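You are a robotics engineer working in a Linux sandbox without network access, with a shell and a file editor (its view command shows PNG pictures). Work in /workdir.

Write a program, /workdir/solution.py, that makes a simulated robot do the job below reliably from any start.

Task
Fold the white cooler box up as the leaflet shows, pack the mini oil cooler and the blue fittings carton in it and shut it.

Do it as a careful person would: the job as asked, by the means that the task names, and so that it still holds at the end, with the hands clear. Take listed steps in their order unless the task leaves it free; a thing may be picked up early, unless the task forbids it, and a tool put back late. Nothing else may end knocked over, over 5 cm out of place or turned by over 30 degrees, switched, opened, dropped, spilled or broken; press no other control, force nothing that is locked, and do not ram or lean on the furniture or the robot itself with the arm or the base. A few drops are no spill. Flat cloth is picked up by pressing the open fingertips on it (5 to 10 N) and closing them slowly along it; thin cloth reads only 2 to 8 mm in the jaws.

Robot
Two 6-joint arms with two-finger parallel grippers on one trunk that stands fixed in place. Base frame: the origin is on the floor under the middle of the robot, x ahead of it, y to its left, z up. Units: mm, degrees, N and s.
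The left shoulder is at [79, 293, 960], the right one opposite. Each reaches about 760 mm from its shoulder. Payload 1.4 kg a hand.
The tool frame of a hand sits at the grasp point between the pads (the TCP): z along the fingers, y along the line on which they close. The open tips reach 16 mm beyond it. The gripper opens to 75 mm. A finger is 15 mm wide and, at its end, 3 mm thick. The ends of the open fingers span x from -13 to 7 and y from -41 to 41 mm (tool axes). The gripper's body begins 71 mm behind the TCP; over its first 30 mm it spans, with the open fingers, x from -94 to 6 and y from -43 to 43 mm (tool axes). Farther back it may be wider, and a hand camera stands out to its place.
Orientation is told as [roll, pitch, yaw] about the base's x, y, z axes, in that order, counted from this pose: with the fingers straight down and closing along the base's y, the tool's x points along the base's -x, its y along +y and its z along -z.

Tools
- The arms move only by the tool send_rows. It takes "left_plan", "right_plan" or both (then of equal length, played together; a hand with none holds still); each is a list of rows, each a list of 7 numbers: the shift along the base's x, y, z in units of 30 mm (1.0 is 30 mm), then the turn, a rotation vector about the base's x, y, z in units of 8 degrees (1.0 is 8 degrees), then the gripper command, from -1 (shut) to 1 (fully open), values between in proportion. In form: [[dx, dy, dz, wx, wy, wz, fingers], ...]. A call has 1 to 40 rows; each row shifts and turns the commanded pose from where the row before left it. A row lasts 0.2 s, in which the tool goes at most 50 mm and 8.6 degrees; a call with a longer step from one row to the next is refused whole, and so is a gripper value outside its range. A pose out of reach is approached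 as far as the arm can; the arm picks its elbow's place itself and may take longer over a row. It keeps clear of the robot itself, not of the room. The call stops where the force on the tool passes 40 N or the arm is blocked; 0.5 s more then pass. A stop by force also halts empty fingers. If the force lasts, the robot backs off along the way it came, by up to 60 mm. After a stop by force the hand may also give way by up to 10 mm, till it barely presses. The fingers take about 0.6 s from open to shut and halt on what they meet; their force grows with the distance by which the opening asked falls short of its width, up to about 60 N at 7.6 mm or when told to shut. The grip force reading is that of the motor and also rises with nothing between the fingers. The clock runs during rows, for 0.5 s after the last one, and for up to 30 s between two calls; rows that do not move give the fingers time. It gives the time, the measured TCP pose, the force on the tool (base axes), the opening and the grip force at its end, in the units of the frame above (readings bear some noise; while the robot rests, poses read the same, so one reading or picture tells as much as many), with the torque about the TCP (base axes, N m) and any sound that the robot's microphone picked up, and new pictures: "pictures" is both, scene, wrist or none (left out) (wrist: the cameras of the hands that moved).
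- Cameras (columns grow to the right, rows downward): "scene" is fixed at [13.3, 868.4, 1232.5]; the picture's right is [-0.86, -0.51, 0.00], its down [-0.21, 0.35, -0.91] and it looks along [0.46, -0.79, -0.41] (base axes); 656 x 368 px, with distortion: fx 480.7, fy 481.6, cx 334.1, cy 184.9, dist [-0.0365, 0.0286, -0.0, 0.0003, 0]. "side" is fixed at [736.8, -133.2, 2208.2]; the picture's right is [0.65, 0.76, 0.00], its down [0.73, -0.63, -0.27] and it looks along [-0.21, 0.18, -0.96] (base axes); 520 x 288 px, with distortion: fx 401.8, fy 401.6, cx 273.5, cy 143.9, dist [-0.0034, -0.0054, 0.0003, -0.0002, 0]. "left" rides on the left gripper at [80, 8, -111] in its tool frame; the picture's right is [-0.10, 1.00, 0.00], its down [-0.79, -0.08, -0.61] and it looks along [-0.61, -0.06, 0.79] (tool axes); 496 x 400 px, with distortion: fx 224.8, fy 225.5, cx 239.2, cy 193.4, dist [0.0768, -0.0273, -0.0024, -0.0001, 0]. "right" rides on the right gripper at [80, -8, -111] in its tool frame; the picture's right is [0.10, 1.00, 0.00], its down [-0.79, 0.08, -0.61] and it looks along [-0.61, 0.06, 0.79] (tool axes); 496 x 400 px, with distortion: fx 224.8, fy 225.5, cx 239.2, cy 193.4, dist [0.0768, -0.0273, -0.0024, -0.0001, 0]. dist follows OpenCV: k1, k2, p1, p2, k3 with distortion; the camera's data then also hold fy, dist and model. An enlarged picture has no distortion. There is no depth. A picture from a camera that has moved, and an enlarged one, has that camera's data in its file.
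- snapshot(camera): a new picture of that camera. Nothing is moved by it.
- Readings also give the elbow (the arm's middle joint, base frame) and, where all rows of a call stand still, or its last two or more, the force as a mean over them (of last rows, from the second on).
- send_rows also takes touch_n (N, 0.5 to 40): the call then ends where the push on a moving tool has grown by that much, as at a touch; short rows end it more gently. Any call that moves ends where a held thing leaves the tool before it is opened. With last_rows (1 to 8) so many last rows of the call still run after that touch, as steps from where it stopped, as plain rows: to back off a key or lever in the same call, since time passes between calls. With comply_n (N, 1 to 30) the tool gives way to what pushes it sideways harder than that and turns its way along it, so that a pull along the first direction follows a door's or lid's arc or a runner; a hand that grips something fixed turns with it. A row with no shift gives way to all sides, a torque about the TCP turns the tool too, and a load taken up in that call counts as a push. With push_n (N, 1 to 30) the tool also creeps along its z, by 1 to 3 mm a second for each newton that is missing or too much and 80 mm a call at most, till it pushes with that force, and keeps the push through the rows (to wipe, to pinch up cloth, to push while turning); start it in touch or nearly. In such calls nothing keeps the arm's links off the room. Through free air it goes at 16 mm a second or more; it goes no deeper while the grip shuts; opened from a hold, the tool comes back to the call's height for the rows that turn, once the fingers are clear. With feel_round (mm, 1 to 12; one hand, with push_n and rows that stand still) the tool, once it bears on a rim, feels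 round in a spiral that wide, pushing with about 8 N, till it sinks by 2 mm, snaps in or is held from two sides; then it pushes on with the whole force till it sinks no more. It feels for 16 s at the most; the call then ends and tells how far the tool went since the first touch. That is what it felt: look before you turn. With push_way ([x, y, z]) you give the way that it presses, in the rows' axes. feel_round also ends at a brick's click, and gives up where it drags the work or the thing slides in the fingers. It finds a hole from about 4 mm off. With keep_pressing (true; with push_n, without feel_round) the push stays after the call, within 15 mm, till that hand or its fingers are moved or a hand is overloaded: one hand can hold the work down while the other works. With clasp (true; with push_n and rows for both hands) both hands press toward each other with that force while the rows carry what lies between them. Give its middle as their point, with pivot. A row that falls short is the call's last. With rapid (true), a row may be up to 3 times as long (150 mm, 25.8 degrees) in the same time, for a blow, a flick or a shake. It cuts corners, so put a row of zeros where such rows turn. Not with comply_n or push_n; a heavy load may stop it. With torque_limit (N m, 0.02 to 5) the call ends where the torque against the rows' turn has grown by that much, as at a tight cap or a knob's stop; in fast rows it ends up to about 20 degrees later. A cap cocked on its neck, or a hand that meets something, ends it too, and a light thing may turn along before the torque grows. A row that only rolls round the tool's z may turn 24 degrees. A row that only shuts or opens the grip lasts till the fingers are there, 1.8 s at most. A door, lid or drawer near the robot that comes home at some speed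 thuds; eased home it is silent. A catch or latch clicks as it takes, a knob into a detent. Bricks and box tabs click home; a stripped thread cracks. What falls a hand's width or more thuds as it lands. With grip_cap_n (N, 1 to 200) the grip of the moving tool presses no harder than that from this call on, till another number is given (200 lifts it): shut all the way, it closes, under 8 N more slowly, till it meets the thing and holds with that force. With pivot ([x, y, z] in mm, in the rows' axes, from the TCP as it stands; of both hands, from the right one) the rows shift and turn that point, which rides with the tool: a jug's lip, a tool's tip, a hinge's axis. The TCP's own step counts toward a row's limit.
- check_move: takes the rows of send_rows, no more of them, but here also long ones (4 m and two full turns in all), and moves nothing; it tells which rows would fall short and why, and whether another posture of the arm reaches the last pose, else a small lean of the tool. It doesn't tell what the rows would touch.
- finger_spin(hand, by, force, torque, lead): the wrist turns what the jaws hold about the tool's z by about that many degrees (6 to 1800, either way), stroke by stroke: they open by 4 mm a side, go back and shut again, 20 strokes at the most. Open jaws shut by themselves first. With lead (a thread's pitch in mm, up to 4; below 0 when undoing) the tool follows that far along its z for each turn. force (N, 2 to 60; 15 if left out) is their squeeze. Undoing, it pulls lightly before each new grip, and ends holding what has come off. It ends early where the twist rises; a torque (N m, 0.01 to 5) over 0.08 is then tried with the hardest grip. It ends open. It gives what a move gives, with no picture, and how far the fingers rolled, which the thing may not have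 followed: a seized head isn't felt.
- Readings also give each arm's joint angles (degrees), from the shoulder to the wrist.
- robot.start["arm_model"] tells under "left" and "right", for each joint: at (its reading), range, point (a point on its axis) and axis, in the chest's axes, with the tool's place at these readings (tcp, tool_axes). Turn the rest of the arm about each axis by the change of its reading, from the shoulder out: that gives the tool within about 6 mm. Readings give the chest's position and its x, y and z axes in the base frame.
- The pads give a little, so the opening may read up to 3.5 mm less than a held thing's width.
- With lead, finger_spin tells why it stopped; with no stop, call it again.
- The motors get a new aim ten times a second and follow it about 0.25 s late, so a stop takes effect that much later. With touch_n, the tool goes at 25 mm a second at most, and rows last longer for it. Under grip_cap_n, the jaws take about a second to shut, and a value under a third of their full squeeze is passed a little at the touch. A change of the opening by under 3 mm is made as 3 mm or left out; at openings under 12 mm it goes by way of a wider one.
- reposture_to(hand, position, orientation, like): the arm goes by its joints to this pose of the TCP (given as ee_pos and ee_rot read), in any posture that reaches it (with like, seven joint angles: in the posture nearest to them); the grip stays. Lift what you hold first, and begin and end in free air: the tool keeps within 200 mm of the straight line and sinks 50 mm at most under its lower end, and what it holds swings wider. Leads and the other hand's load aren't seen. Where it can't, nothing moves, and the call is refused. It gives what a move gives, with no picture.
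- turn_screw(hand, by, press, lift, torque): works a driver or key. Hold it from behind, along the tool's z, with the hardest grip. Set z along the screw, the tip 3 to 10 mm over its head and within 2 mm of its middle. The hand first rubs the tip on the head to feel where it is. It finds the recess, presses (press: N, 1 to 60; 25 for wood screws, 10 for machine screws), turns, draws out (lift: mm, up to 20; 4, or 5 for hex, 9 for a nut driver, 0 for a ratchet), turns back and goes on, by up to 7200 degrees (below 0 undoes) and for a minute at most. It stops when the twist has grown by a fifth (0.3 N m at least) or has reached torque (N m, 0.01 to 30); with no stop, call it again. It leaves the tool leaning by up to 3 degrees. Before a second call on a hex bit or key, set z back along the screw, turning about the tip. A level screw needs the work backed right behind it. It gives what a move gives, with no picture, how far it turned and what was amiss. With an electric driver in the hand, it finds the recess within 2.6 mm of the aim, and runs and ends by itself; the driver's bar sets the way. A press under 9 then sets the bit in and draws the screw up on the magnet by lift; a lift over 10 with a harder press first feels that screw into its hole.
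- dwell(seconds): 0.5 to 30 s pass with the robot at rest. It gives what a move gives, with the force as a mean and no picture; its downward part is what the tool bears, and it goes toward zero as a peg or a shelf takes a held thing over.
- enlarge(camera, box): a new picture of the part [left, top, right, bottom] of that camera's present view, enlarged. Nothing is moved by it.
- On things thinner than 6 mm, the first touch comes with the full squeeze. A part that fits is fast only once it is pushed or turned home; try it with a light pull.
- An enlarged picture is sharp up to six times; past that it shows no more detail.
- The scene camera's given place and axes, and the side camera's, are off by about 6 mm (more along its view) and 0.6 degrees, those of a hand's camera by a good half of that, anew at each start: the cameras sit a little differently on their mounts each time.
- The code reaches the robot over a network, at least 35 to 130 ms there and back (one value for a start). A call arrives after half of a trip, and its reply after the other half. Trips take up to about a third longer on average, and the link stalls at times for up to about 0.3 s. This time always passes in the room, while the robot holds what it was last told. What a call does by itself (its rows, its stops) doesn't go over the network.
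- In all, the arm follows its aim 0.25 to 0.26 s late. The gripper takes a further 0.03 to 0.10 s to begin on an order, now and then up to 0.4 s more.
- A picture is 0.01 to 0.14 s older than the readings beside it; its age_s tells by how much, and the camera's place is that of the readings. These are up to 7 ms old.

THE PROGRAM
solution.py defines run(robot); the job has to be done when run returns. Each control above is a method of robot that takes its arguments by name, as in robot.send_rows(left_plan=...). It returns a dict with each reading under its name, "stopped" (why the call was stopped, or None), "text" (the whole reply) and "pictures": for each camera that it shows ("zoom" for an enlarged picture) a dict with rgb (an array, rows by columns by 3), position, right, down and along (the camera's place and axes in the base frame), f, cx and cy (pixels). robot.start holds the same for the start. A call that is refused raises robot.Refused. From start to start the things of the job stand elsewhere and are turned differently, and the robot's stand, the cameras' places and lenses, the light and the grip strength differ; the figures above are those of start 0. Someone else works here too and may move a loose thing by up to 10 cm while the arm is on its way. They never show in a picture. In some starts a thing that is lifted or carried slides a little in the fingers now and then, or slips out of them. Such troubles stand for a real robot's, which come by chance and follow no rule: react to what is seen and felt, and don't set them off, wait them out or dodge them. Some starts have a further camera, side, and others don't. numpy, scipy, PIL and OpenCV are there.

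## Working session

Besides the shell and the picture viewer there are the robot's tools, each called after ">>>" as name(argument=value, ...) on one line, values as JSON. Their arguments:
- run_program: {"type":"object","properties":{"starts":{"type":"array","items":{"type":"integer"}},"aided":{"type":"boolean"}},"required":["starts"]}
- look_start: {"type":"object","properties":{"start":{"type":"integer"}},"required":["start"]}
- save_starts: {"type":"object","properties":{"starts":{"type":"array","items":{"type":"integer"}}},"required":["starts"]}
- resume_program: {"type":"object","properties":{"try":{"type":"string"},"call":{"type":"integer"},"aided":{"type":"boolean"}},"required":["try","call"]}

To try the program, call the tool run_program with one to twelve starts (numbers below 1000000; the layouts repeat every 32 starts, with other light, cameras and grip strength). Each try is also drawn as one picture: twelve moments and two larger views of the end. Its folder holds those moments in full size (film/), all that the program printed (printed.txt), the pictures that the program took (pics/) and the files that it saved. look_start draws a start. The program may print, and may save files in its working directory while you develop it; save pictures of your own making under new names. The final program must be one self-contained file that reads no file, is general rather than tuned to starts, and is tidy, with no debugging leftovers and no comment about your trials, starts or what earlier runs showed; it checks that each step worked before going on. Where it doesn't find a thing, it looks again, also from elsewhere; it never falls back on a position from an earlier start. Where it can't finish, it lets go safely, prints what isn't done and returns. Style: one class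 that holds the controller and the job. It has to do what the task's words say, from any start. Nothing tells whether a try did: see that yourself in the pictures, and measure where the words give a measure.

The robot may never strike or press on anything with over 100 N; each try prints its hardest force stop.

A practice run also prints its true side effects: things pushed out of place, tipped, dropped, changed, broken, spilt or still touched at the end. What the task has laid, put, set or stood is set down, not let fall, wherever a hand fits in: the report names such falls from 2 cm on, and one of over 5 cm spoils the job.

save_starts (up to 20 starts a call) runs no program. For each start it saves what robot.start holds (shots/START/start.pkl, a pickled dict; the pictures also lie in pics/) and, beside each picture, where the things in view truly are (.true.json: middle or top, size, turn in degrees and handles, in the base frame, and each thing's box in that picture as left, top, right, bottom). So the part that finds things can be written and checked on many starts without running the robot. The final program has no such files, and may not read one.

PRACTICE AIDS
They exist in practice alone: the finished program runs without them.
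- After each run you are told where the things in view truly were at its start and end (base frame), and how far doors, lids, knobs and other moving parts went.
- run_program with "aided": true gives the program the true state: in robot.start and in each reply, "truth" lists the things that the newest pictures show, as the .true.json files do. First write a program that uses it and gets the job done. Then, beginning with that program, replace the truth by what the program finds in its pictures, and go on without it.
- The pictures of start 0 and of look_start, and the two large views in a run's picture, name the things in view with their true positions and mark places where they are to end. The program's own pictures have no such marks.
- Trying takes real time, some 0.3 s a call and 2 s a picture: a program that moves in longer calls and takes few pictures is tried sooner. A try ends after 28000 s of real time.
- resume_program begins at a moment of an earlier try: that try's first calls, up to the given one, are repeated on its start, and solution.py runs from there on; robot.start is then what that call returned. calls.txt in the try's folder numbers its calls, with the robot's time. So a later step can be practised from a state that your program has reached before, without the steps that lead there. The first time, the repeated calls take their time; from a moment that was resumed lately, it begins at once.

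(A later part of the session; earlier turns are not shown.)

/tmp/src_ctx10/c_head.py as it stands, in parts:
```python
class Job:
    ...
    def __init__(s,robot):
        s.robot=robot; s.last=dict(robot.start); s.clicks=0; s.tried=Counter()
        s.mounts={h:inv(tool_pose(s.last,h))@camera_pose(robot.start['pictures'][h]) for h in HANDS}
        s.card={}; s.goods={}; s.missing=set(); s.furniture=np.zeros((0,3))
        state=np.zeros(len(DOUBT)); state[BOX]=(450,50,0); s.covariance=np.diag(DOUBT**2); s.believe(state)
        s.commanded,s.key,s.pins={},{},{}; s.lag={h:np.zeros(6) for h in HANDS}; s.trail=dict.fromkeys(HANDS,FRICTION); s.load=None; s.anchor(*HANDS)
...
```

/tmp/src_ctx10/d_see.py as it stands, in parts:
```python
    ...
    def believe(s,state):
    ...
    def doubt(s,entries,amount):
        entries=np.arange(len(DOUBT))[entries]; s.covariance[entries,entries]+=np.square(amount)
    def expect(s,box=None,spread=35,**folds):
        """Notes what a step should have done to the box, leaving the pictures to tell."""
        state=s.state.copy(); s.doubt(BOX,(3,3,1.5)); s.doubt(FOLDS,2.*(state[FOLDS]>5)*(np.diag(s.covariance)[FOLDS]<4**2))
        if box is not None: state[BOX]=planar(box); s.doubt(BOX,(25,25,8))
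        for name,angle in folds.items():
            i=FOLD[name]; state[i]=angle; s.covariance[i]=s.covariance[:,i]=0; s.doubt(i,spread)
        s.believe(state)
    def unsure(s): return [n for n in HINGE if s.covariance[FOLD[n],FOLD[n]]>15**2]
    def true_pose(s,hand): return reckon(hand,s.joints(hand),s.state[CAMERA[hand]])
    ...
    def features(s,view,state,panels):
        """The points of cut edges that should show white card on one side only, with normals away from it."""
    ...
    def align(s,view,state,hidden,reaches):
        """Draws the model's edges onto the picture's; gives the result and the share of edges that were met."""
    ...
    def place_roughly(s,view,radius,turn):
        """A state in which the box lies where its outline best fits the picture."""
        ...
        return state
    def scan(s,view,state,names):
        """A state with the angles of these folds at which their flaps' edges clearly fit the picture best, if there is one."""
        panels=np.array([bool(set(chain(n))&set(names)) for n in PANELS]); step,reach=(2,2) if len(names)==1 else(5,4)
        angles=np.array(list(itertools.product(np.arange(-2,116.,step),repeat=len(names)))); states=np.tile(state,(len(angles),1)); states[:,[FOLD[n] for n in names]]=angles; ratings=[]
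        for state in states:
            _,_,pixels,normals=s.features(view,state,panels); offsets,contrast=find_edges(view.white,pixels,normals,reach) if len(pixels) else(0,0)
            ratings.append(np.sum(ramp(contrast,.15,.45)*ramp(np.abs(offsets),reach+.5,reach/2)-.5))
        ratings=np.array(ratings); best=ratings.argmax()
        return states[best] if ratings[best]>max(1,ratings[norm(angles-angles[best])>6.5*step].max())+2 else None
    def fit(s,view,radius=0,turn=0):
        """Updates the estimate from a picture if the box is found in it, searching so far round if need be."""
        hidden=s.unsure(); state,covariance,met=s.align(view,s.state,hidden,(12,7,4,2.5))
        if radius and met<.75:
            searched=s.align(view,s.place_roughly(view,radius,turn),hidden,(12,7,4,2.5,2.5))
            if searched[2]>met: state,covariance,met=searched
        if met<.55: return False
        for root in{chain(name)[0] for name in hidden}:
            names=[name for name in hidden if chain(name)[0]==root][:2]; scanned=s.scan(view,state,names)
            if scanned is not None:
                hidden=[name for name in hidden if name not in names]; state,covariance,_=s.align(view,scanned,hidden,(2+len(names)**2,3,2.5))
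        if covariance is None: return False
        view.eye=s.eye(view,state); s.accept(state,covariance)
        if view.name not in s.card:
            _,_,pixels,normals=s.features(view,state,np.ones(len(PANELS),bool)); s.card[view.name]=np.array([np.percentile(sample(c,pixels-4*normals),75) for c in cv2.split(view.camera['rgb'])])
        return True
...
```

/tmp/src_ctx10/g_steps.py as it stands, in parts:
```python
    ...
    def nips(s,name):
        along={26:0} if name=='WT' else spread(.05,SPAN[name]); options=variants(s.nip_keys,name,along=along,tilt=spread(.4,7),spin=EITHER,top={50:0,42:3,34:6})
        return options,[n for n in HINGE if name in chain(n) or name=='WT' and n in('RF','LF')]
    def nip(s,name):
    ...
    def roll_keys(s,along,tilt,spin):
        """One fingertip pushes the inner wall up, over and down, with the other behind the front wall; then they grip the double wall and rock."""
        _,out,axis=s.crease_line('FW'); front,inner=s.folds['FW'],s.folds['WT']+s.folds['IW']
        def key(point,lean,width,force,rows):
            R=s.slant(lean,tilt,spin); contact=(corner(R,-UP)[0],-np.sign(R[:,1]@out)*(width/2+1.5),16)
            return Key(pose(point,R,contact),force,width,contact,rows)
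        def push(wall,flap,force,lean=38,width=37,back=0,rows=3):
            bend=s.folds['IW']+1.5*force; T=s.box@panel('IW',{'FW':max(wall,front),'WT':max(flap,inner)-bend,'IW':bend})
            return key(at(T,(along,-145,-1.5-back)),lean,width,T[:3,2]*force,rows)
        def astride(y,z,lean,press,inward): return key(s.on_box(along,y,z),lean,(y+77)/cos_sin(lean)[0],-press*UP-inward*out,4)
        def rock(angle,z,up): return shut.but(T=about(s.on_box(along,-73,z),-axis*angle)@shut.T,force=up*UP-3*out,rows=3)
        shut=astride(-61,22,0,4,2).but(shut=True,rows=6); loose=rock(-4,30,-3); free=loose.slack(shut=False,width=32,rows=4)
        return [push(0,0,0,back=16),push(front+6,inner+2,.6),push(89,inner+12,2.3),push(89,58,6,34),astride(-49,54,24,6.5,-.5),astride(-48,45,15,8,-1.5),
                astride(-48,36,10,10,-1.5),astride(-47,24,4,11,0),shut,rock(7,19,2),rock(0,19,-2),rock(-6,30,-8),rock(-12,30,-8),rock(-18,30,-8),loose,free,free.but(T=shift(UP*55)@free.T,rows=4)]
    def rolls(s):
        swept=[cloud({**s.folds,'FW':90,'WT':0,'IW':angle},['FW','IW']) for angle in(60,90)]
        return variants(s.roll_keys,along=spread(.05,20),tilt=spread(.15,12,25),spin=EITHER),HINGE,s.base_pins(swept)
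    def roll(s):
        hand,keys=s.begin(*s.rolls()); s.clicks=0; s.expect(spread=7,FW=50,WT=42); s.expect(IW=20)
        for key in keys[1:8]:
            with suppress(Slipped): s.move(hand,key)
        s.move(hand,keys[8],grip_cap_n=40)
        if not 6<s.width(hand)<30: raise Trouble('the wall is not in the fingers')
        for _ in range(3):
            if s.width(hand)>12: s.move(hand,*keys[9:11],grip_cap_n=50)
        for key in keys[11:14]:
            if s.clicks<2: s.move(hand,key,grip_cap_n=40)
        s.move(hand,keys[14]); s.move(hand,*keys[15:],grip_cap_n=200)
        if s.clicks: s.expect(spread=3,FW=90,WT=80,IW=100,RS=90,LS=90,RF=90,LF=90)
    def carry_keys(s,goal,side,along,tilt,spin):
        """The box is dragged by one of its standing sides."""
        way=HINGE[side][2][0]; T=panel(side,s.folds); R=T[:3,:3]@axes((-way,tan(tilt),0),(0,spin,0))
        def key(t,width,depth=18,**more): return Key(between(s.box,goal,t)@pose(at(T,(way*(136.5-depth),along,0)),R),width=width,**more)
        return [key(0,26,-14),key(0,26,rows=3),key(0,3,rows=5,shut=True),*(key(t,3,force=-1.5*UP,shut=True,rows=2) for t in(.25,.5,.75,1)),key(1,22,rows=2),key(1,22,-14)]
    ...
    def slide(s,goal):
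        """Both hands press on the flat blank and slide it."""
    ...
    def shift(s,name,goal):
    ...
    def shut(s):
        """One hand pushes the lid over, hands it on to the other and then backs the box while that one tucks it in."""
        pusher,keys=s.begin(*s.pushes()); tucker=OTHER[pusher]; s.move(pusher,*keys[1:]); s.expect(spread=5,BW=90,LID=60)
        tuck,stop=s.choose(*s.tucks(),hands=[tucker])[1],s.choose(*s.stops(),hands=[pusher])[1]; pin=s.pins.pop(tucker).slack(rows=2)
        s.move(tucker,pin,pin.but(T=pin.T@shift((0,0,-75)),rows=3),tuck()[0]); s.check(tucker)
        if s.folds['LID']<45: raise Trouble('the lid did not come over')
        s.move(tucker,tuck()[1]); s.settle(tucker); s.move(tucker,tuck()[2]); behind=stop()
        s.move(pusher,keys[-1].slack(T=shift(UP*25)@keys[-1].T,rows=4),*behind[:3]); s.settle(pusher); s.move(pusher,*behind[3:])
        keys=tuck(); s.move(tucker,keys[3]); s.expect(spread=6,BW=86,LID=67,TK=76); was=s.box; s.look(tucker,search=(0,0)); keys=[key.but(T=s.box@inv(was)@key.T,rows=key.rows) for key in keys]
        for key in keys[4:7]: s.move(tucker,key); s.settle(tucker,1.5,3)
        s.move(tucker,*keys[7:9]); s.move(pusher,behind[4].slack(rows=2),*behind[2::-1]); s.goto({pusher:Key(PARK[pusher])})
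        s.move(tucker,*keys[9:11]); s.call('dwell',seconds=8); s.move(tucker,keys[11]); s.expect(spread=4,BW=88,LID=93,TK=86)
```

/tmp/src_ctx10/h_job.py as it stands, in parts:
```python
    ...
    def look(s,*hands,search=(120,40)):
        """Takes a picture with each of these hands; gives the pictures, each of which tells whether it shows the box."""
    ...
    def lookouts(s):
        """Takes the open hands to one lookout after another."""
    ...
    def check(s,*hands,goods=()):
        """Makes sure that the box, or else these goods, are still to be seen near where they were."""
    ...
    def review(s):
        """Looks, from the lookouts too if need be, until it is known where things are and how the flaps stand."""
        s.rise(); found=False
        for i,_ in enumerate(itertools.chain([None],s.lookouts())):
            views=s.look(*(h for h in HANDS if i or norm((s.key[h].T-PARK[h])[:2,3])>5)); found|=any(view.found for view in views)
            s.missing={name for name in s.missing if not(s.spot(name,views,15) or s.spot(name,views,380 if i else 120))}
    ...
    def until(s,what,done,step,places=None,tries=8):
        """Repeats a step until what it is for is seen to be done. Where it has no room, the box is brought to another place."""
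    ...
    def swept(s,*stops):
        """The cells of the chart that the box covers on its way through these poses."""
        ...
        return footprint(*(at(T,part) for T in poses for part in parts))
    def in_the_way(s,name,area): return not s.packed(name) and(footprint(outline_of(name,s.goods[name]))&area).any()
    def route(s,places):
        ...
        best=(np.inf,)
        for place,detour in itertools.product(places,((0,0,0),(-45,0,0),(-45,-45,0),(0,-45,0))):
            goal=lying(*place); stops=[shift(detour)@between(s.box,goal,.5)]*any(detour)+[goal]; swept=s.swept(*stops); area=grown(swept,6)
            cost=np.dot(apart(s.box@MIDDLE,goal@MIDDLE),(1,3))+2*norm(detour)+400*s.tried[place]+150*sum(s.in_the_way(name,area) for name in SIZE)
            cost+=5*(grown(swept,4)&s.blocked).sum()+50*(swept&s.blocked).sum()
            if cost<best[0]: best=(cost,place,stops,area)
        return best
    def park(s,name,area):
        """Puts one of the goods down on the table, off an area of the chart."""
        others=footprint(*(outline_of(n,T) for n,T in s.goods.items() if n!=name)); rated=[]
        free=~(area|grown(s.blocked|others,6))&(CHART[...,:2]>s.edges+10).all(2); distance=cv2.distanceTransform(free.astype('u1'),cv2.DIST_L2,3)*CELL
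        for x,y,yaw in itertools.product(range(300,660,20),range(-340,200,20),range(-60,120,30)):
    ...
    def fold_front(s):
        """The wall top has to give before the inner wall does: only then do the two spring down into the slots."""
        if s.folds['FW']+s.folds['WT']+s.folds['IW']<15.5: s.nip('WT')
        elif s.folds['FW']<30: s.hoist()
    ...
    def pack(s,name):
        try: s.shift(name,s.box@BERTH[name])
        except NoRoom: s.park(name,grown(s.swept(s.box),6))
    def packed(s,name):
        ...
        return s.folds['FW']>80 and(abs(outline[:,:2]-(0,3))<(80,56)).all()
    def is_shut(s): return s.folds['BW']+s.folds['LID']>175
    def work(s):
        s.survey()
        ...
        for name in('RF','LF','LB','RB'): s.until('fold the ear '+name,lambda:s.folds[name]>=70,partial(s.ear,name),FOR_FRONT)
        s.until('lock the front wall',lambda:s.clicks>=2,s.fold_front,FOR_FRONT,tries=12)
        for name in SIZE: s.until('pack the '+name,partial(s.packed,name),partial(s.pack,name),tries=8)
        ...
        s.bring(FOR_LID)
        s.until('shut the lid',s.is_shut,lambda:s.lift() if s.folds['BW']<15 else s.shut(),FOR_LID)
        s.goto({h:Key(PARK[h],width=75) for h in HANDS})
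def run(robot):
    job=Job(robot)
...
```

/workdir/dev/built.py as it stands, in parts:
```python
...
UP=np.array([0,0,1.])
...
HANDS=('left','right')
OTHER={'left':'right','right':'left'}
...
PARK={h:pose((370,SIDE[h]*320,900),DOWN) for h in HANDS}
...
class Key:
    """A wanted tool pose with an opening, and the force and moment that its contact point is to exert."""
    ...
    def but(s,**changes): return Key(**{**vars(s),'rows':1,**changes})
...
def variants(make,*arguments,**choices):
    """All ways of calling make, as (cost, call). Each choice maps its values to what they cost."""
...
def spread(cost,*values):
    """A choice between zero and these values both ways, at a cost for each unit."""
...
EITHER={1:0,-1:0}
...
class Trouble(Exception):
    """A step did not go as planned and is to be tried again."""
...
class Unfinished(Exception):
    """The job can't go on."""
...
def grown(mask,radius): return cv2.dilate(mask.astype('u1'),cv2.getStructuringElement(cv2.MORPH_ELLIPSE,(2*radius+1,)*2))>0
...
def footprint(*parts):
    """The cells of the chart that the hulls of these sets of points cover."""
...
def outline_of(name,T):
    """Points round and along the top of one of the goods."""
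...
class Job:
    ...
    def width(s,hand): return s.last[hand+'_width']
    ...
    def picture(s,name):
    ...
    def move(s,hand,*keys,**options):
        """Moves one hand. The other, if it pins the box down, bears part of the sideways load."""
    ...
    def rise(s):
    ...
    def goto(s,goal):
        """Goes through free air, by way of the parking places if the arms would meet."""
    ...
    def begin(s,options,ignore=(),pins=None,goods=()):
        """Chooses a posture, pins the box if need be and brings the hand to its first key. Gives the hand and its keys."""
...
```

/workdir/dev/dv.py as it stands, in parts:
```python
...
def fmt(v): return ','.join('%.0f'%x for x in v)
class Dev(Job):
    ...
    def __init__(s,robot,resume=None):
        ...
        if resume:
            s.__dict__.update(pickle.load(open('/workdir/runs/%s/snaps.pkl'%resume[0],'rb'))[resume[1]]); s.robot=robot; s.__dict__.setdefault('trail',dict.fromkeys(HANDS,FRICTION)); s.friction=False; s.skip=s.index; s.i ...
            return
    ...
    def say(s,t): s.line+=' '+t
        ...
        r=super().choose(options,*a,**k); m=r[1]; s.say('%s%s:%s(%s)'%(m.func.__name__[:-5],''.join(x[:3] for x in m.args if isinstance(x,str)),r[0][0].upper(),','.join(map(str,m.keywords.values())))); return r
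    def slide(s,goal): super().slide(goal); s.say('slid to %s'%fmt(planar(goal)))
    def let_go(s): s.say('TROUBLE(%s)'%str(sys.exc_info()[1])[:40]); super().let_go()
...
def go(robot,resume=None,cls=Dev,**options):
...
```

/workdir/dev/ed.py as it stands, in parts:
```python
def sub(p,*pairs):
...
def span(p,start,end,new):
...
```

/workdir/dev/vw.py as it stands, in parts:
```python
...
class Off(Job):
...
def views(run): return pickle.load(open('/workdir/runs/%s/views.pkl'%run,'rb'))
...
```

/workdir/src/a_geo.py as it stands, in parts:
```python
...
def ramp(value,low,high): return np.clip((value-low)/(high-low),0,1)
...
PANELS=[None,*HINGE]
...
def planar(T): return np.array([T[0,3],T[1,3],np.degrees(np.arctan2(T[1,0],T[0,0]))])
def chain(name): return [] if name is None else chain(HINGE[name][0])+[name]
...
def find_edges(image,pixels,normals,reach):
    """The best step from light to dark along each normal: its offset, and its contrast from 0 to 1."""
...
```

View /tmp/vw.png

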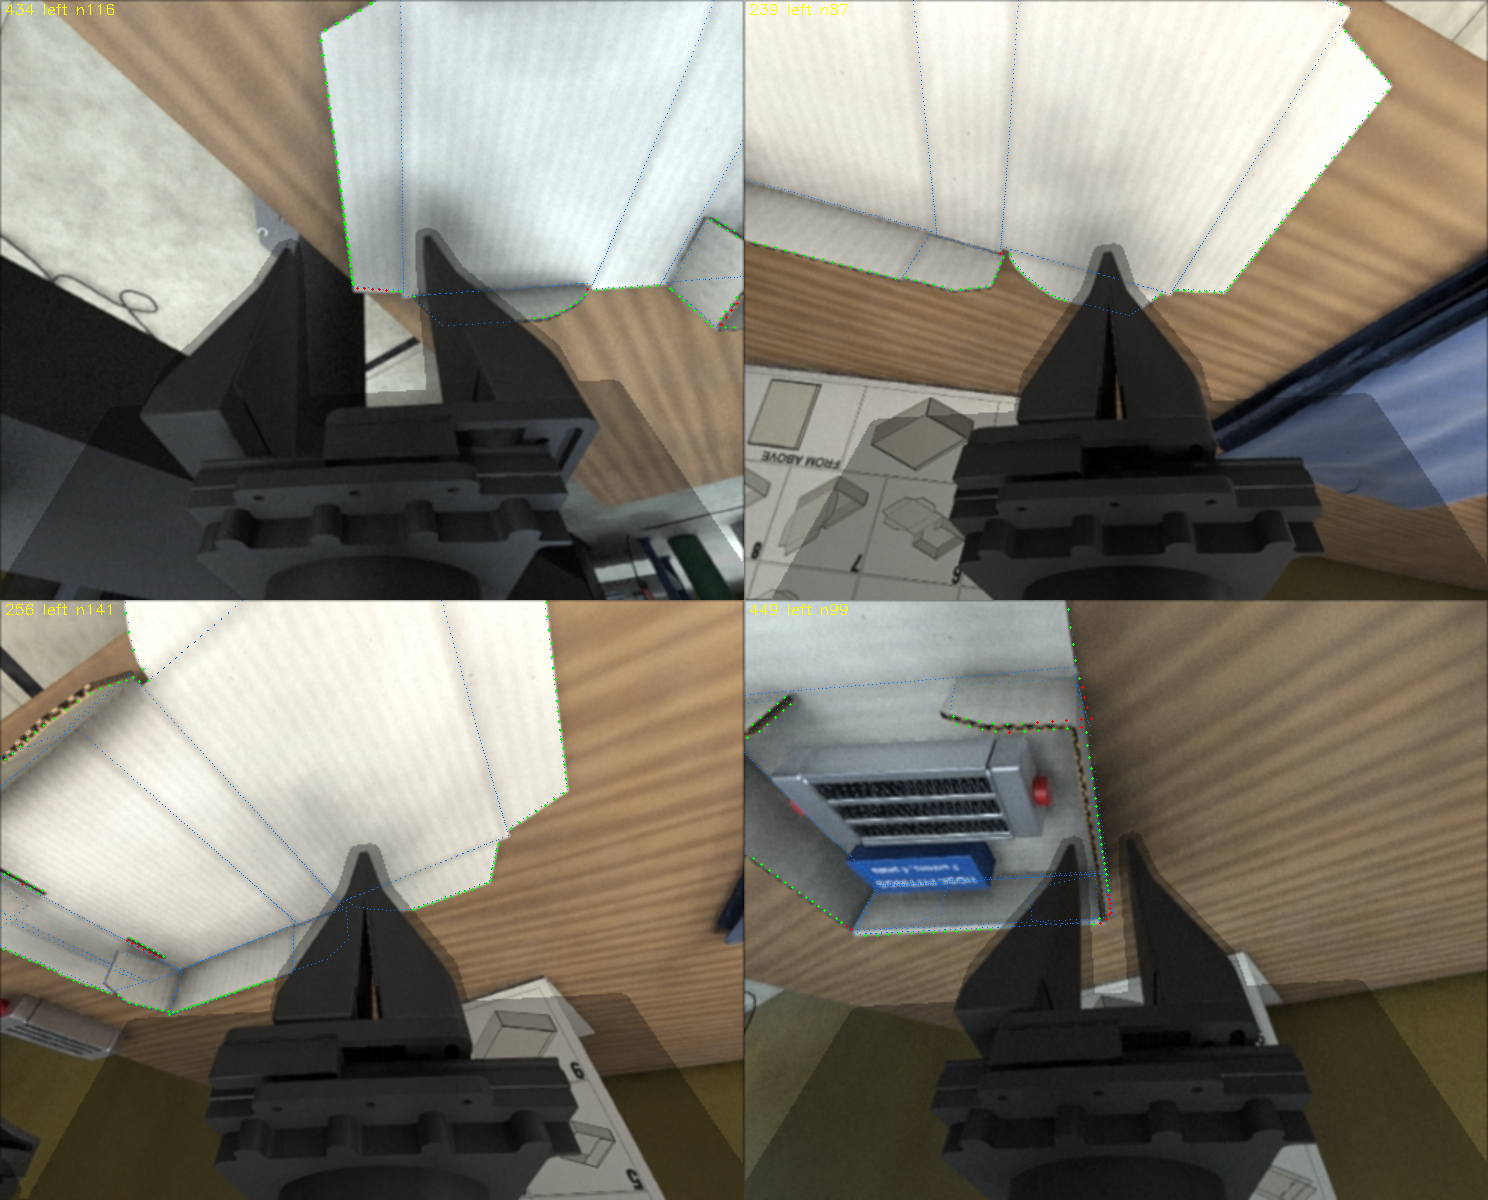

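```bash
cd /workdir; cat dev/ed.py; python3 - <<'E'
import sys; sys.path.insert(0,'dev'); from ed import *
sub('src/a_geo.py',('''SPAN={''','''# The folds that stay once the tabs are home, those of the shut lid, and those to which each springs if it is let go too soon.
LOCKED={'FW':90,'WT':80,'IW':99,'RS':89,'LS':89,'RF':90,'LF':90}
UNROLLED=[{'FW':50,'WT':42,'IW':inner} for inner in(12,35,60)]
SHUT={'BW':88,'LID':93,'TK':86}
SPRUNG=[{'BW':48,'LID':lid,'TK':58} for lid in(20,40)]
SPAN={'''))
sub('src/c_head.py',("s.missing=set();","s.missing=set(); s.outcomes=[];"))
span('src/d_see.py','    def expect(','    def unsure(','''    def expect(s,box=None,spread=35,**folds):
        """Notes what a step should have done to the box, leaving the pictures to tell."""
        state=s.state.copy(); s.doubt(BOX,(3,3,1.5)); s.doubt(FOLDS,2.*(state[FOLDS]>5)*(np.diag(s.covariance)[FOLDS]<4**2))
        if box is not None: state[BOX]=planar(box); s.doubt(BOX,(25,25,8))
        for name,angle in{**(LOCKED if s.is_locked() else{}),**folds}.items():
            i=FOLD[name]; state[i]=angle; s.covariance[i]=s.covariance[:,i]=0; s.doubt(i,spread if name in folds else 1)
        s.believe(state)
''')
span('src/d_see.py','    def scan(','        if covariance is None: return False','''    def rating(s,view,state,name=None):
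        """By how many the points of a flap's edges, or of all, that show in a picture outnumber those that don't."""
        _,_,pixels,normals=s.features(view,state,np.array([name is None or name in chain(n) for n in PANELS]))
        offsets,contrast=find_edges(view.white,pixels,normals,2) if len(pixels) else(0,0)
        return np.sum(ramp(contrast,.15,.45)*ramp(np.abs(offsets),2.5,1)-.5)
    def scan(s,view,state,name):
        """A state with the angle of a fold at which its flap clearly fits the picture best, if there is one."""
        angles=np.arange(-2,116.,2); states=np.tile(state,(len(angles),1)); states[:,FOLD[name]]=angles
        ratings=np.array([s.rating(view,state,name) for state in states]); best=ratings.argmax()
        return states[best] if ratings[best]>max(1,ratings[abs(angles-angles[best])>13].max())+2 else None
    def decide(s,views,outcomes):
        """Expects that one of these sets of folds which best fits the pictures."""
        before=s.state,s.covariance; rated=[]
        for folds in outcomes:
            s.covariance=before[1].copy(); s.believe(before[0]); s.expect(spread=7,**folds)
            rated.append((sum(s.rating(view,s.align(view,s.state,s.unsure(),(14,10,7,4,2.5))[0]) for view in views),s.state,s.covariance))
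        _,state,s.covariance=max(rated,key=itemgetter(0)); s.believe(state)
    def fit(s,view,radius=0,turn=0):
        """Updates the estimate from a picture if the box is found in it, searching so far round if need be."""
        hidden=s.unsure(); state,covariance,met=s.align(view,s.state,hidden,(12,7,4,2.5))
        if radius and met<.75:
            searched=s.align(view,s.place_roughly(view,radius,turn),hidden,(12,7,4,2.5,2.5))
            if searched[2]>met: state,covariance,met=searched
        if met<.55: return False
        for name in s.unsure():
            scanned=s.scan(view,state,name)
            if scanned is not None: hidden.remove(name); state,covariance,_=s.align(view,scanned,hidden,(3,3,2.5))
''')
E
sed -n 88,125p src/d_see.py | cut -c1-150
```

```text
def sub(p,*pairs):
    p='/workdir/'+p; t=open(p).read()
    for a,b in pairs:
        assert t.count(a)==1,(p,a,t.count(a)); t=t.replace(a,b)
    open(p,'w').write(t)
def span(p,start,end,new):
    p='/workdir/'+p; t=open(p).read(); assert t.count(start)==1,(start,t.count(start)); a=t.index(start); b=t.index(end,a+1) if end else len(t); open(p,'w').write(t[:a]+new+t[b:])
        eye=at(inv(s.box),view.eye[:3,3]); pairs=np.flatnonzero(np.isinf(cast(frames,eye,outside-eye)[0])); pairs=pairs[::len(pairs)//45+1]
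        rate=lambda view,pixels:vote(view,'card',pixels)@np.repeat([1,-1],len(pairs))
        _,box=hunt(view,np.vstack([inside[pairs],outside[pairs]])-MIDDLE[:3,3],rate,around(s.box@MIDDLE,radius,14),s.box,turn,14)
        corners=np.repeat(rim(rectangle(200,200),999),2,0); wanted=project(view.camera,at(inv(view.eye)@box@inv(MIDDLE),corners)); normals=np.tile(np.
        state=s.state.copy(); state[BOX]=planar(box@inv(MIDDLE)); state[BOX][2]-=360*round((state[BOX][2]-s.state[BOX][2])/360)
        for _ in range(2):
            points=at(s.frames(view,state)[0],corners); offsets=((wanted-project(view.camera,points))*normals).sum(1)
            state,_=s.solve(state,s.sensitivity(view,state,np.zeros(8,int),points,normals)/4,offsets/4,99)
        return state
    def rating(s,view,state,name=None):
        """By how many the points of a flap's edges, or of all, that show in a picture outnumber those that don't."""
        _,_,pixels,normals=s.features(view,state,np.array([name is None or name in chain(n) for n in PANELS]))
        offsets,contrast=find_edges(view.white,pixels,normals,2) if len(pixels) else(0,0)
        return np.sum(ramp(contrast,.15,.45)*ramp(np.abs(offsets),2.5,1)-.5)
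    def scan(s,view,state,name):
        """A state with the angle of a fold at which its flap clearly fits the picture best, if there is one."""
        angles=np.arange(-2,116.,2); states=np.tile(state,(len(angles),1)); states[:,FOLD[name]]=angles
        ratings=np.array([s.rating(view,state,name) for state in states]); best=ratings.argmax()
        return states[best] if ratings[best]>max(1,ratings[abs(angles-angles[best])>13].max())+2 else None
    def decide(s,views,outcomes):
        """Expects that one of these sets of folds which best fits the pictures."""
        before=s.state,s.covariance; rated=[]
        for folds in outcomes:
            s.covariance=before[1].copy(); s.believe(before[0]); s.expect(spread=7,**folds)
            rated.append((sum(s.rating(view,s.align(view,s.state,s.unsure(),(14,10,7,4,2.5))[0]) for view in views),s.state,s.covariance))
        _,state,s.covariance=max(rated,key=itemgetter(0)); s.believe(state)
    def fit(s,view,radius=0,turn=0):
        """Updates the estimate from a picture if the box is found in it, searching so far round if need be."""
        hidden=s.unsure(); state,covariance,met=s.align(view,s.state,hidden,(12,7,4,2.5))
        if radius and met<.75:
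            searched=s.align(view,s.place_roughly(view,radius,turn),hidden,(12,7,4,2.5,2.5))
            if searched[2]>met: state,covariance,met=searched
        if met<.55: return False
        for name in s.unsure():
            scanned=s.scan(view,state,name)
            if scanned is not None: hidden.remove(name); state,covariance,_=s.align(view,scanned,hidden,(3,3,2.5))
        if covariance is None: return False
        view.eye=s.eye(view,state); s.accept(state,covariance)
```

```bash
cd /workdir; python3 - <<'E'
import sys; sys.path.insert(0,'dev'); from ed import *
sub('src/g_steps.py',("""        along={26:0} if name=='WT' else spread(.05,SPAN[name]); options=variants(s.nip_keys,name,along=along,tilt=spread(.4,7),spin=EITHER,top={50:0,42:3,34:6})
""","""        along,top=({26:0},{42:0,34:6}) if name=='WT' else(spread(.05,SPAN[name]),{50:0,42:3,34:6}); options=variants(s.nip_keys,name,along=along,tilt=spread(.4,7),spin=EITHER,top=top)
"""),
("""        return [push(0,0,0,back=16),push(front+6,inner+2,.6),push(89,inner+12,2.3),push(89,58,6,34),astride(-49,54,24,6.5,-.5),astride(-48,45,15,8,-1.5),
                astride(-48,36,10,10,-1.5),astride(-47,24,4,11,0),shut,rock(7,19,2),rock(0,19,-2),rock(-6,30,-8),rock(-12,30,-8),rock(-18,30,-8),loose,free,free.but(T=shift(UP*55)@free.T,rows=4)]
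""","""        over=[push(0,0,0,back=16),push(front+6,inner+2,.6),push(89,inner+12,2.3),push(89,58,6,34),
              astride(-49,54,24,6.5,-.5),astride(-48,45,15,8,-1.5),astride(-48,36,10,10,-1.5),astride(-47,24,4,11,0)]
        above=free.but(T=shift(UP*55)@free.T,rows=4)
        return [*(over if inner<150 else[above,free]),shut,rock(7,19,2),rock(0,19,-2),rock(-6,30,-8),rock(-12,30,-8),rock(-18,30,-8),loose,free,above]
"""))
span('src/g_steps.py','    def roll(s):','    def carry_keys','''    def roll(s):
        hand,keys=s.begin(*s.rolls()); s.outcomes=[{name:s.folds[name] for name in chain('IW')},*UNROLLED,LOCKED]; s.expect(spread=7,**UNROLLED[0])
        for key in keys[1:-9]:
            with suppress(Slipped): s.move(hand,key)
        s.move(hand,keys[-9],grip_cap_n=40)
        if not 6<s.width(hand)<30: raise Trouble('the wall is not in the fingers')
        for _ in range(3):
            if s.width(hand)>12: s.move(hand,*keys[-8:-6],grip_cap_n=50)
        for key in keys[-6:-3]:
            if s.clicks<2: s.move(hand,key,grip_cap_n=40)
        s.move(hand,keys[-3]); s.move(hand,*keys[-2:],grip_cap_n=200)
''')
sub('src/g_steps.py',("tucker=OTHER[pusher]; s.move(pusher,*keys[1:]); s.expect(spread=5,BW=90,LID=60)","tucker=OTHER[pusher]; s.outcomes=[{name:s.folds[name] for name in SHUT},*SPRUNG,SHUT]\n        s.move(pusher,*keys[1:]); s.expect(spread=5,BW=90,LID=60)"),
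("""tuck()[0]); s.check(tucker)
        if s.folds['LID']<45: raise""","""tuck()[0])
        if not s.look(tucker,search=(0,0))[0].found or s.folds['LID']<45: raise"""),
("s.move(tucker,keys[11]); s.expect(spread=4,BW=88,LID=93,TK=86)","s.move(tucker,keys[11])"))
sub('src/h_job.py',("""        s.rise(); found=False
""","""        s.rise(); found=False
        if s.outcomes: next(s.lookouts()); s.decide([s.picture(hand) for hand in HANDS],s.outcomes); s.outcomes=[]
"""),
("""        if s.folds['FW']+s.folds['WT']+s.folds['IW']<15.5: s.nip('WT')""","""        if s.folds['FW']<75: s.clicks=0
        if s.folds['FW']+s.folds['WT']+s.folds['IW']<15.5: s.nip('WT')"""),
("    def is_shut(s): return s.folds['BW']+s.folds['LID']>175\n","    def is_locked(s): return s.clicks>=2 and s.folds['FW']>75 and not s.outcomes\n    def lid(s): return s.folds['BW']+s.folds['LID']\n"),
("lambda:s.clicks>=2,s.fold_front","s.is_locked,s.fold_front"),
("s.until('shut the lid',s.is_shut,","s.until('shut the lid',lambda:s.lid()>150,"),
("""        s.goto({h:Key(PARK[h],width=75) for h in HANDS})
""","""        if s.lid()<174: raise Unfinished('keep the lid down')
"""))
sub('dev/dv.py',("s.friction=False; s.skip","s.__dict__.setdefault('outcomes',[]); s.friction=False; s.skip"),
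("    def slide(s,goal): super()","    def decide(s,views,outcomes): super().decide(views,outcomes); s.say('DECIDE(%s)'%fmt([s.folds[n] for n in outcomes[0]]))\n    def slide(s,goal): super()"))
E
cat > /tmp/t.py <<'E'
import sys; sys.path.insert(0,'/workdir/dev')
from vw import *
import time
def T(run,n,outs):
    R=[r for r in views(run) if r['n']==n]; s=Off(R[0]); s.clicks=0; s.outcomes=outs; V=[Off(r).view for r in R]; t=time.time(); o=s.rating
    log=[]; s.rating=lambda *a:(log.append(o(*a)),log[-1])[1]
    s.decide(V,outs); print(run,n,np.reshape(log,(len(outs),-1)).sum(1),{k:round(s.folds[k]) for k in outs[0]},end=' '); s.rating=o
    print([s.fit(v,120,40) for v in V],{k:(round(s.folds[k]),R[0]['tf'][k]) for k in outs[0]},'%.1f'%(time.time()-t))
for n in(529,559,613): T('071_start10',n,[dict(BW=25,LID=0,TK=47),*SPRUNG,SHUT])
for run in('070_start10','069_start10','068_start10','067_start1'):
    print(run,[(r['n'],r['tf']['FW'],r['tf']['WT'],r['tf']['IW']) for r in views(run) if r['name']=='right' and r['tf'].get('FW',0)>30 and r['last']['right_ee_pos'][2]>960])
E
OMP_NUM_THREADS=1 python3 /tmp/t.py
```

```text
071_start10 529 [-39.3  25.6  79.    9.5] {'BW': 48, 'LID': 40, 'TK': 58} [True, True] {'BW': (45, 46.2), 'LID': (30, 28.9), 'TK': (51, 50.2)} 2.8
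071_start10 559 [-30.4  -3.8  72.6  27.9] {'BW': 48, 'LID': 40, 'TK': 58} [True, True] {'BW': (47, 48.7), 'LID': (33, 31.0), 'TK': (51, 51.7)} 2.5
071_start10 613 [ -8.9 -29.6  -9.1 137.7] {'BW': 88, 'LID': 93, 'TK': 86} [True, True] {'BW': (88, 87.4), 'LID': (96, 95.4), 'TK': (86, 84.2)} 2.3
070_start10 []
069_start10 []
068_start10 [(441, 52.7, 31.8, 73.2), (502, 52.7, 31.7, 73.6)]
067_start1 [(380, 53.8, 1.4, 27.2), (435, 49.6, 1.1, 69.3), (467, 49.8, 18.3, 74.5), (470, 49.8, 18.3, 74.5), (473, 49.8, 18.3, 74.5), (500, 37.6, 18.6, 74.4)]
```

```bash
cd /workdir; python3 - <<'E'
import sys; sys.path.insert(0,'dev'); from ed import *
sub('src/a_geo.py',("'WT':42,'IW':inner} for inner in(12,35,60)]","'WT':38,'IW':inner} for inner in(10,25,40,55,70)]"),("'TK':58} for lid in(20,40)]","'TK':54} for lid in(20,30,40)]"))
E
python3 dev/build.py; cat solution.py; cat > solution.py <<'E'
import sys; sys.path.insert(0,'/workdir/dev')
from dv import *
def run(robot): go(robot,stop=1400)
E
cd dev; sed -n 1,40p dry2.py | cut -c1-220
```

```text
import sys; sys.path.insert(0,'/workdir/dev')
from dv import *
def run(robot): go(robot,resume=['067'],stop=600)
"""kinematic dry run of the whole job with nominal outcomes: dry2.py layout..."""
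import sys,pickle,time,json,glob; sys.path.insert(0,'/workdir/dev'); import build
from built import *
from multiprocessing import Pool
np.set_printoptions(precision=0,suppress=True,linewidth=200)
ENV={0:(202,-209,(739,344),(671,-68),510),1:(299,-330,(792,322),(664,-52),416),2:(242,-196,(777,338),(677,-68),532),3:(233,-302,(758,322),(796,-93),429),4:(202,-299,(774,166),(774,-268),429),5:(246,-302,(646,285),(742,-1
 6:(210,-200,(735,300),(765,-130),530),7:(200,-200,(720,300),(755,-115),530),8:(230,-355,(755,200),(740,-235),380),9:(245,-195,(755,325),(745,-100),535),10:(245,-350,(815,130),(800,-300),380),11:(255,-245,(775,245),(790,
 12:(250,-300,(795,210),(820,-220),425),13:(205,-345,(780,160),(690,-255),375),14:(195,-290,(725,180),(750,-270),425),15:(205,-245,(775,250),(750,-180),480),16:(255,-165,(765,380),(735,-40),570),17:(245,-215,(750,315),(7
class Fake:
    class Refused(Exception): pass
    def __init__(s,n): s.start=pickle.load(open(f'/workdir/shots/{n}/start.pkl','rb')); s.T={h:tool_pose(s.start,h) for h in HANDS}; s.w={h:75. for h in HANDS}; s.t=0; s.n=0; s.out=[]
    def reply(s):
        r={'stopped':None}; s.n+=1
        for h,T in s.T.items(): r[h+'_ee_pos']=T[:3,3]; r[h+'_ee_rot']=Rotation.from_matrix(T[:3,:3]@DOWN).as_euler('xyz',degrees=True); r[h+'_width']=s.w[h]
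        return r
    def send_rows(s,**k):
        H=[h for h in HANDS if h+'_plan' in k]; n=len(k[H[0]+'_plan']); assert 1<=n<=40; worst={}
        for i in range(n):
            for h in H:
                r=np.array(k[h+'_plan'][i]); assert norm(r[:3])*30<=50 and norm(r[3:6])*8<=8.6
                s.T[h]=TF(rot(r[3:6]*8)@s.T[h][:3,:3],s.T[h][:3,3]+30*r[:3]); s.w[h]=max((r[6]+1)*37.5,s.job.key[h].width)
                q=ik(h,s.T[h]); m=-99 if q is None else min((q-JOINT_LOW).min(),(JOINT_HIGH-q).min())
                if m<0: worst[h]=round(m)
            if not worst:
                S=[spheres(h,ik(h,s.T[h]),s.w[h]) for h in HANDS]; s.gap=min(s.gap,gap(*S)); s.plat=min(s.plat,off_platform(np.vstack(S)))
                for h in H:
                    if not s.job.key[h].force.any(): s.furn=min(s.furn,clearance(s.T[h],s.w[h],s.job.furniture))
        if worst: s.out.append('LIMIT%s'%worst)
        s.t+=n*.2+.6; return s.reply()
    def dwell(s,seconds): s.t+=seconds; return s.reply()
class Dry(Job):
    def look(s,*hands,search=None): s.covariance=np.diag(DOUBT*0+.01); s.robot.t+=.5*len(hands); s.pics+=len(hands); return [SimpleNamespace(found=True) for h in hands]
    def spot(s,*a): return True
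    def settle(s,*a): s.robot.t+=.8
    def trim(s,*a): pass
    def miss(s,h): return ZERO
    def true_pose(s,h): return s.key[h].T if h in s.key else tool_pose(s.last,h)
    def survey(s):
        for _ in s.lookouts(): pass
        n=s.n; T={}; s.pics=12
```

```bash
cd /workdir/dev; sed -n 41,90p dry2.py | cut -c1-250
```

```text
        for f in glob.glob(f'/workdir/shots/{n}/pics/*.true.json'):
            for t in json.load(open(f))['things']: T[t['name']]=t
        g=lambda k:(*T[k]['centre'][:2],T[k]['yaw']); st=s.state.copy(); st[BOX]=g('white cooler box'); s.believe(st); s.goods={k:lying(*g(k),TABLE) for k in SIZE}
        near,right,a,b,shirt=ENV[n]; s.edges=np.array([near,right]); a,b=np.array([(*a,TABLE),(*b,TABLE)])
        leaf=footprint(np.array([a,b,a+(200,0,0),b+(200,0,0)])); s.blocked=leaf|footprint(np.array([(x,y,0) for x in(near+30,near+400) for y in(shirt,900)]))
        low=CHART[s.blocked&grown(~s.blocked,2)][::3]; s.furniture=np.vstack([low+UP*15,low+UP*42,*(np.linspace(a,b,28)+(.45*z,0,z) for z in range(60,200,25))])
    def choose(s,options,*a,**k):
        name=options[0][1].func.__name__[:-5]; arg=[x for x in options[0][1].args if isinstance(x,str)]
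        try: r=super().choose(options,*a,**k)
        except NoRoom:
            if name!='shift' or s.folds['FW']>80: s.robot.out.append('NOROOM-'+name+str(arg))
            raise
        c=[c for c,m in options if m is r[1]][0]; s.robot.out.append('%s%s:%s%d'%(name,''.join(x[:2] for x in arg),r[0][0].upper(),c)); return r
    def slide(s,goal):
        try: super().slide(goal); s.robot.out.append('slide')
        except NoRoom: s.robot.out.append('NOROOM-slide'); raise
    def route(s,places):
        r=super().route(places); s.robot.out.append('>%s%s%s'%(r[1],'+via'*(len(r[2])-1),' HIT%d'%(s.swept(*r[2])&s.blocked).sum() if(s.swept(*r[2])&s.blocked).any() else'')); return r
    def roll(s): super().roll(); s.clicks=2; s.expect(FW=90,WT=80,IW=100)
    def review(s):
        R=s.robot
        if min(R.gap,R.plat,R.furn)<0: R.out.append('[gap%d plat%d furn%d]'%(R.gap,R.plat,R.furn))
        R.gap=R.plat=R.furn=99; super().review()
def one(n):
    R=Fake(n); R.gap=R.plat=R.furn=99; s=R.job=Dry(R); s.n=n; s.furniture=np.array([[2000,0,0.]]); t=time.time()
    try: s.work()
    except(Unfinished,Trouble) as e: R.out.append('UNFINISHED %r'%e)
    return '%d: %s | %d calls %d pics sim %d cpu %d'%(n,' '.join(k for k,_ in itertools.groupby(R.out))[:1100],R.n,s.pics,R.t,time.time()-t)
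if __name__=='__main__':
    with Pool(2) as p:
        for o in p.imap(one,map(int,sys.argv[1:])): print(o,flush=True)
```

```bash
cd /workdir; python3 - <<'E'
import sys; sys.path.insert(0,'dev'); from ed import *
sub('dev/dry2.py',("    def roll(s): super().roll(); s.clicks=2; s.expect(FW=90,WT=80,IW=100)\n","    def roll(s): super().roll(); s.clicks=2\n    def picture(s,h): return None\n    def decide(s,views,outcomes): s.expect(**outcomes[-1])\n"))
E
cd dev; OMP_NUM_THREADS=1 timeout 500 python3 dry2.py 0 1 3 4 2>&1 | cut -c1-900
```

```text
0: >(375, 110, -48) >(375, 215, -80) shiftmi:R2 slide nipLS:L0 turnLS:L0 >(385, 220, -105) carry:L0 nipRS:L0 turnRS:L2 >(355, 45, 2) shiftmi:R2 shiftmi:R4 shiftmi:R7 shiftmi:R2 shiftmi:R4 shiftmi:R7 shiftmi:R17 shiftmi:R2 UNFINISHED Unfinished('move the mini oil cooler aside') | 154 calls 62 pics sim 294 cpu 33
1: >(375, 110, -48) >(428, 0, -46) >(375, 110, -48) shiftbl:R0 slide nipRS:L0 turnRS:R4 >(360, 135, -85) carry:L0 nipLS:L0 turnLS:L2 >(355, 45, 2) carry:R3 earRF:R0 earLF:R4 earLB:L4 earRB:L0 nipWT:L0 hoistWT:R4 roll:R1 NOROOM-shift['mini oil cooler'] dragmi:R3 shiftmi:R4 shiftbl:R0 >(528, 70, 54) carry:L1 nipRW:L0 turnRW:L7 nipLW:L0 turnLW:L1 nipTK:L3 turnTK:L3 >(410, 50, 10) carry:R0 liftTK:L2 push:L0 tuck:R1 stop:L0 | 280 calls 119 pics sim 664 cpu 76
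3: >(375, 110, -48) >(360, 135, -85) slide nipLS:L0 turnLS:L2 >(375, 110, -48) carry:L0 nipRS:L0 turnRS:R4 >(355, 45, 2) shiftmi:R0 shiftbl:R0 carry:L0 earRF:R0 earLF:R4 earLB:L4 earRB:L0 nipWT:L0 hoistWT:R4 roll:R1 shiftmi:R2 shiftbl:R0 >(528, 70, 54) carry:L1 nipRW:L0 turnRW:L7 nipLW:L0 turnLW:L1 nipTK:L3 turnTK:L5 >(410, 50, 10) carry:R0 liftTK:L2 push:L0 tuck:R1 stop:L0 | 280 calls 115 pics sim 658 cpu 73
4: >(375, 110, -48) >(360, 135, -85) >(375, 110, -48) slide nipRS:L0 turnRS:R4 >(360, 135, -85) carry:L0 nipLS:L0 turnLS:L2 >(355, 45, 2) shiftmi:R0 shiftbl:R0 carry:R3 earRF:R0 earLF:R4 earLB:L4 earRB:L0 nipWT:L0 hoistWT:R4 roll:R1 shiftmi:R2 shiftbl:R0 >(528, 70, 54) carry:L1 nipRW:L0 turnRW:L7 nipLW:L0 turnLW:L1 nipTK:L3 turnTK:L5 >(410, 50, 10) carry:R0 liftTK:L2 push:L0 tuck:R1 stop:L0 | 280 calls 115 pics sim 657 cpu 69
```

```bash
cd /workdir; python3 - <<'E'
import sys; sys.path.insert(0,'dev'); from ed import *
sub('src/h_job.py',("(footprint(outline_of(name,s.goods[name]))&area).any()","(grown(footprint(outline_of(name,s.goods[name])),4)&area).any()"),
("; swept=s.swept(*stops); area=grown(swept,6)","; area=s.swept(*stops)"),("cost+=5*(grown(swept,4)&s.blocked).sum()+50*(swept&s.blocked).sum()","cost+=5*(grown(area,4)&s.blocked).sum()+50*(area&s.blocked).sum()"),
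("free=~(area|grown(s.blocked|others,6))","free=~grown(area|s.blocked|others,6)"),("s.park(name,grown(s.swept(s.box),6))","s.park(name,s.swept(s.box))"))
E
cd dev; OMP_NUM_THREADS=1 timeout 500 python3 dry2.py 0 2 2>&1 | cut -c1-900
```

```text
0: >(385, 220, -105)+via >(375, 215, -80) slide nipLS:L0 turnLS:L0 >(385, 220, -105) carry:L0 nipRS:L0 turnRS:L2 >(355, 45, 2) shiftmi:R2 shiftbl:R0 carry:R3 earRF:R0 earLF:R4 earLB:L4 earRB:L0 nipWT:L0 hoistWT:R6 roll:R1 shiftmi:R2 shiftbl:R0 >(528, 70, 54) carry:L1 nipRW:L0 turnRW:L6 nipLW:L0 turnLW:L1 nipTK:L3 turnTK:L3 >(410, 50, 10) carry:R0 liftTK:L2 push:L0 tuck:R1 stop:L0 | 285 calls 119 pics sim 669 cpu 74
2: >(385, 220, -105) >(375, 215, -80) shiftbl:R0 slide nipLS:L0 turnLS:L0 >(385, 220, -105) carry:L0 nipRS:L0 turnRS:L4 >(355, 45, 2) shiftmi:R4 shiftbl:R4 carry:R3 earRF:R0 earLF:R4 earLB:L4 earRB:L0 nipWT:L0 hoistWT:R4 roll:R1 shiftmi:R4 shiftbl:R4 >(528, 70, 54) carry:L1 nipRW:L0 turnRW:L6 nipLW:L0 turnLW:L1 nipTK:L3 turnTK:L3 >(410, 50, 10) carry:R0 liftTK:L2 push:L0 tuck:R1 stop:L0 | 291 calls 118 pics sim 672 cpu 72
```

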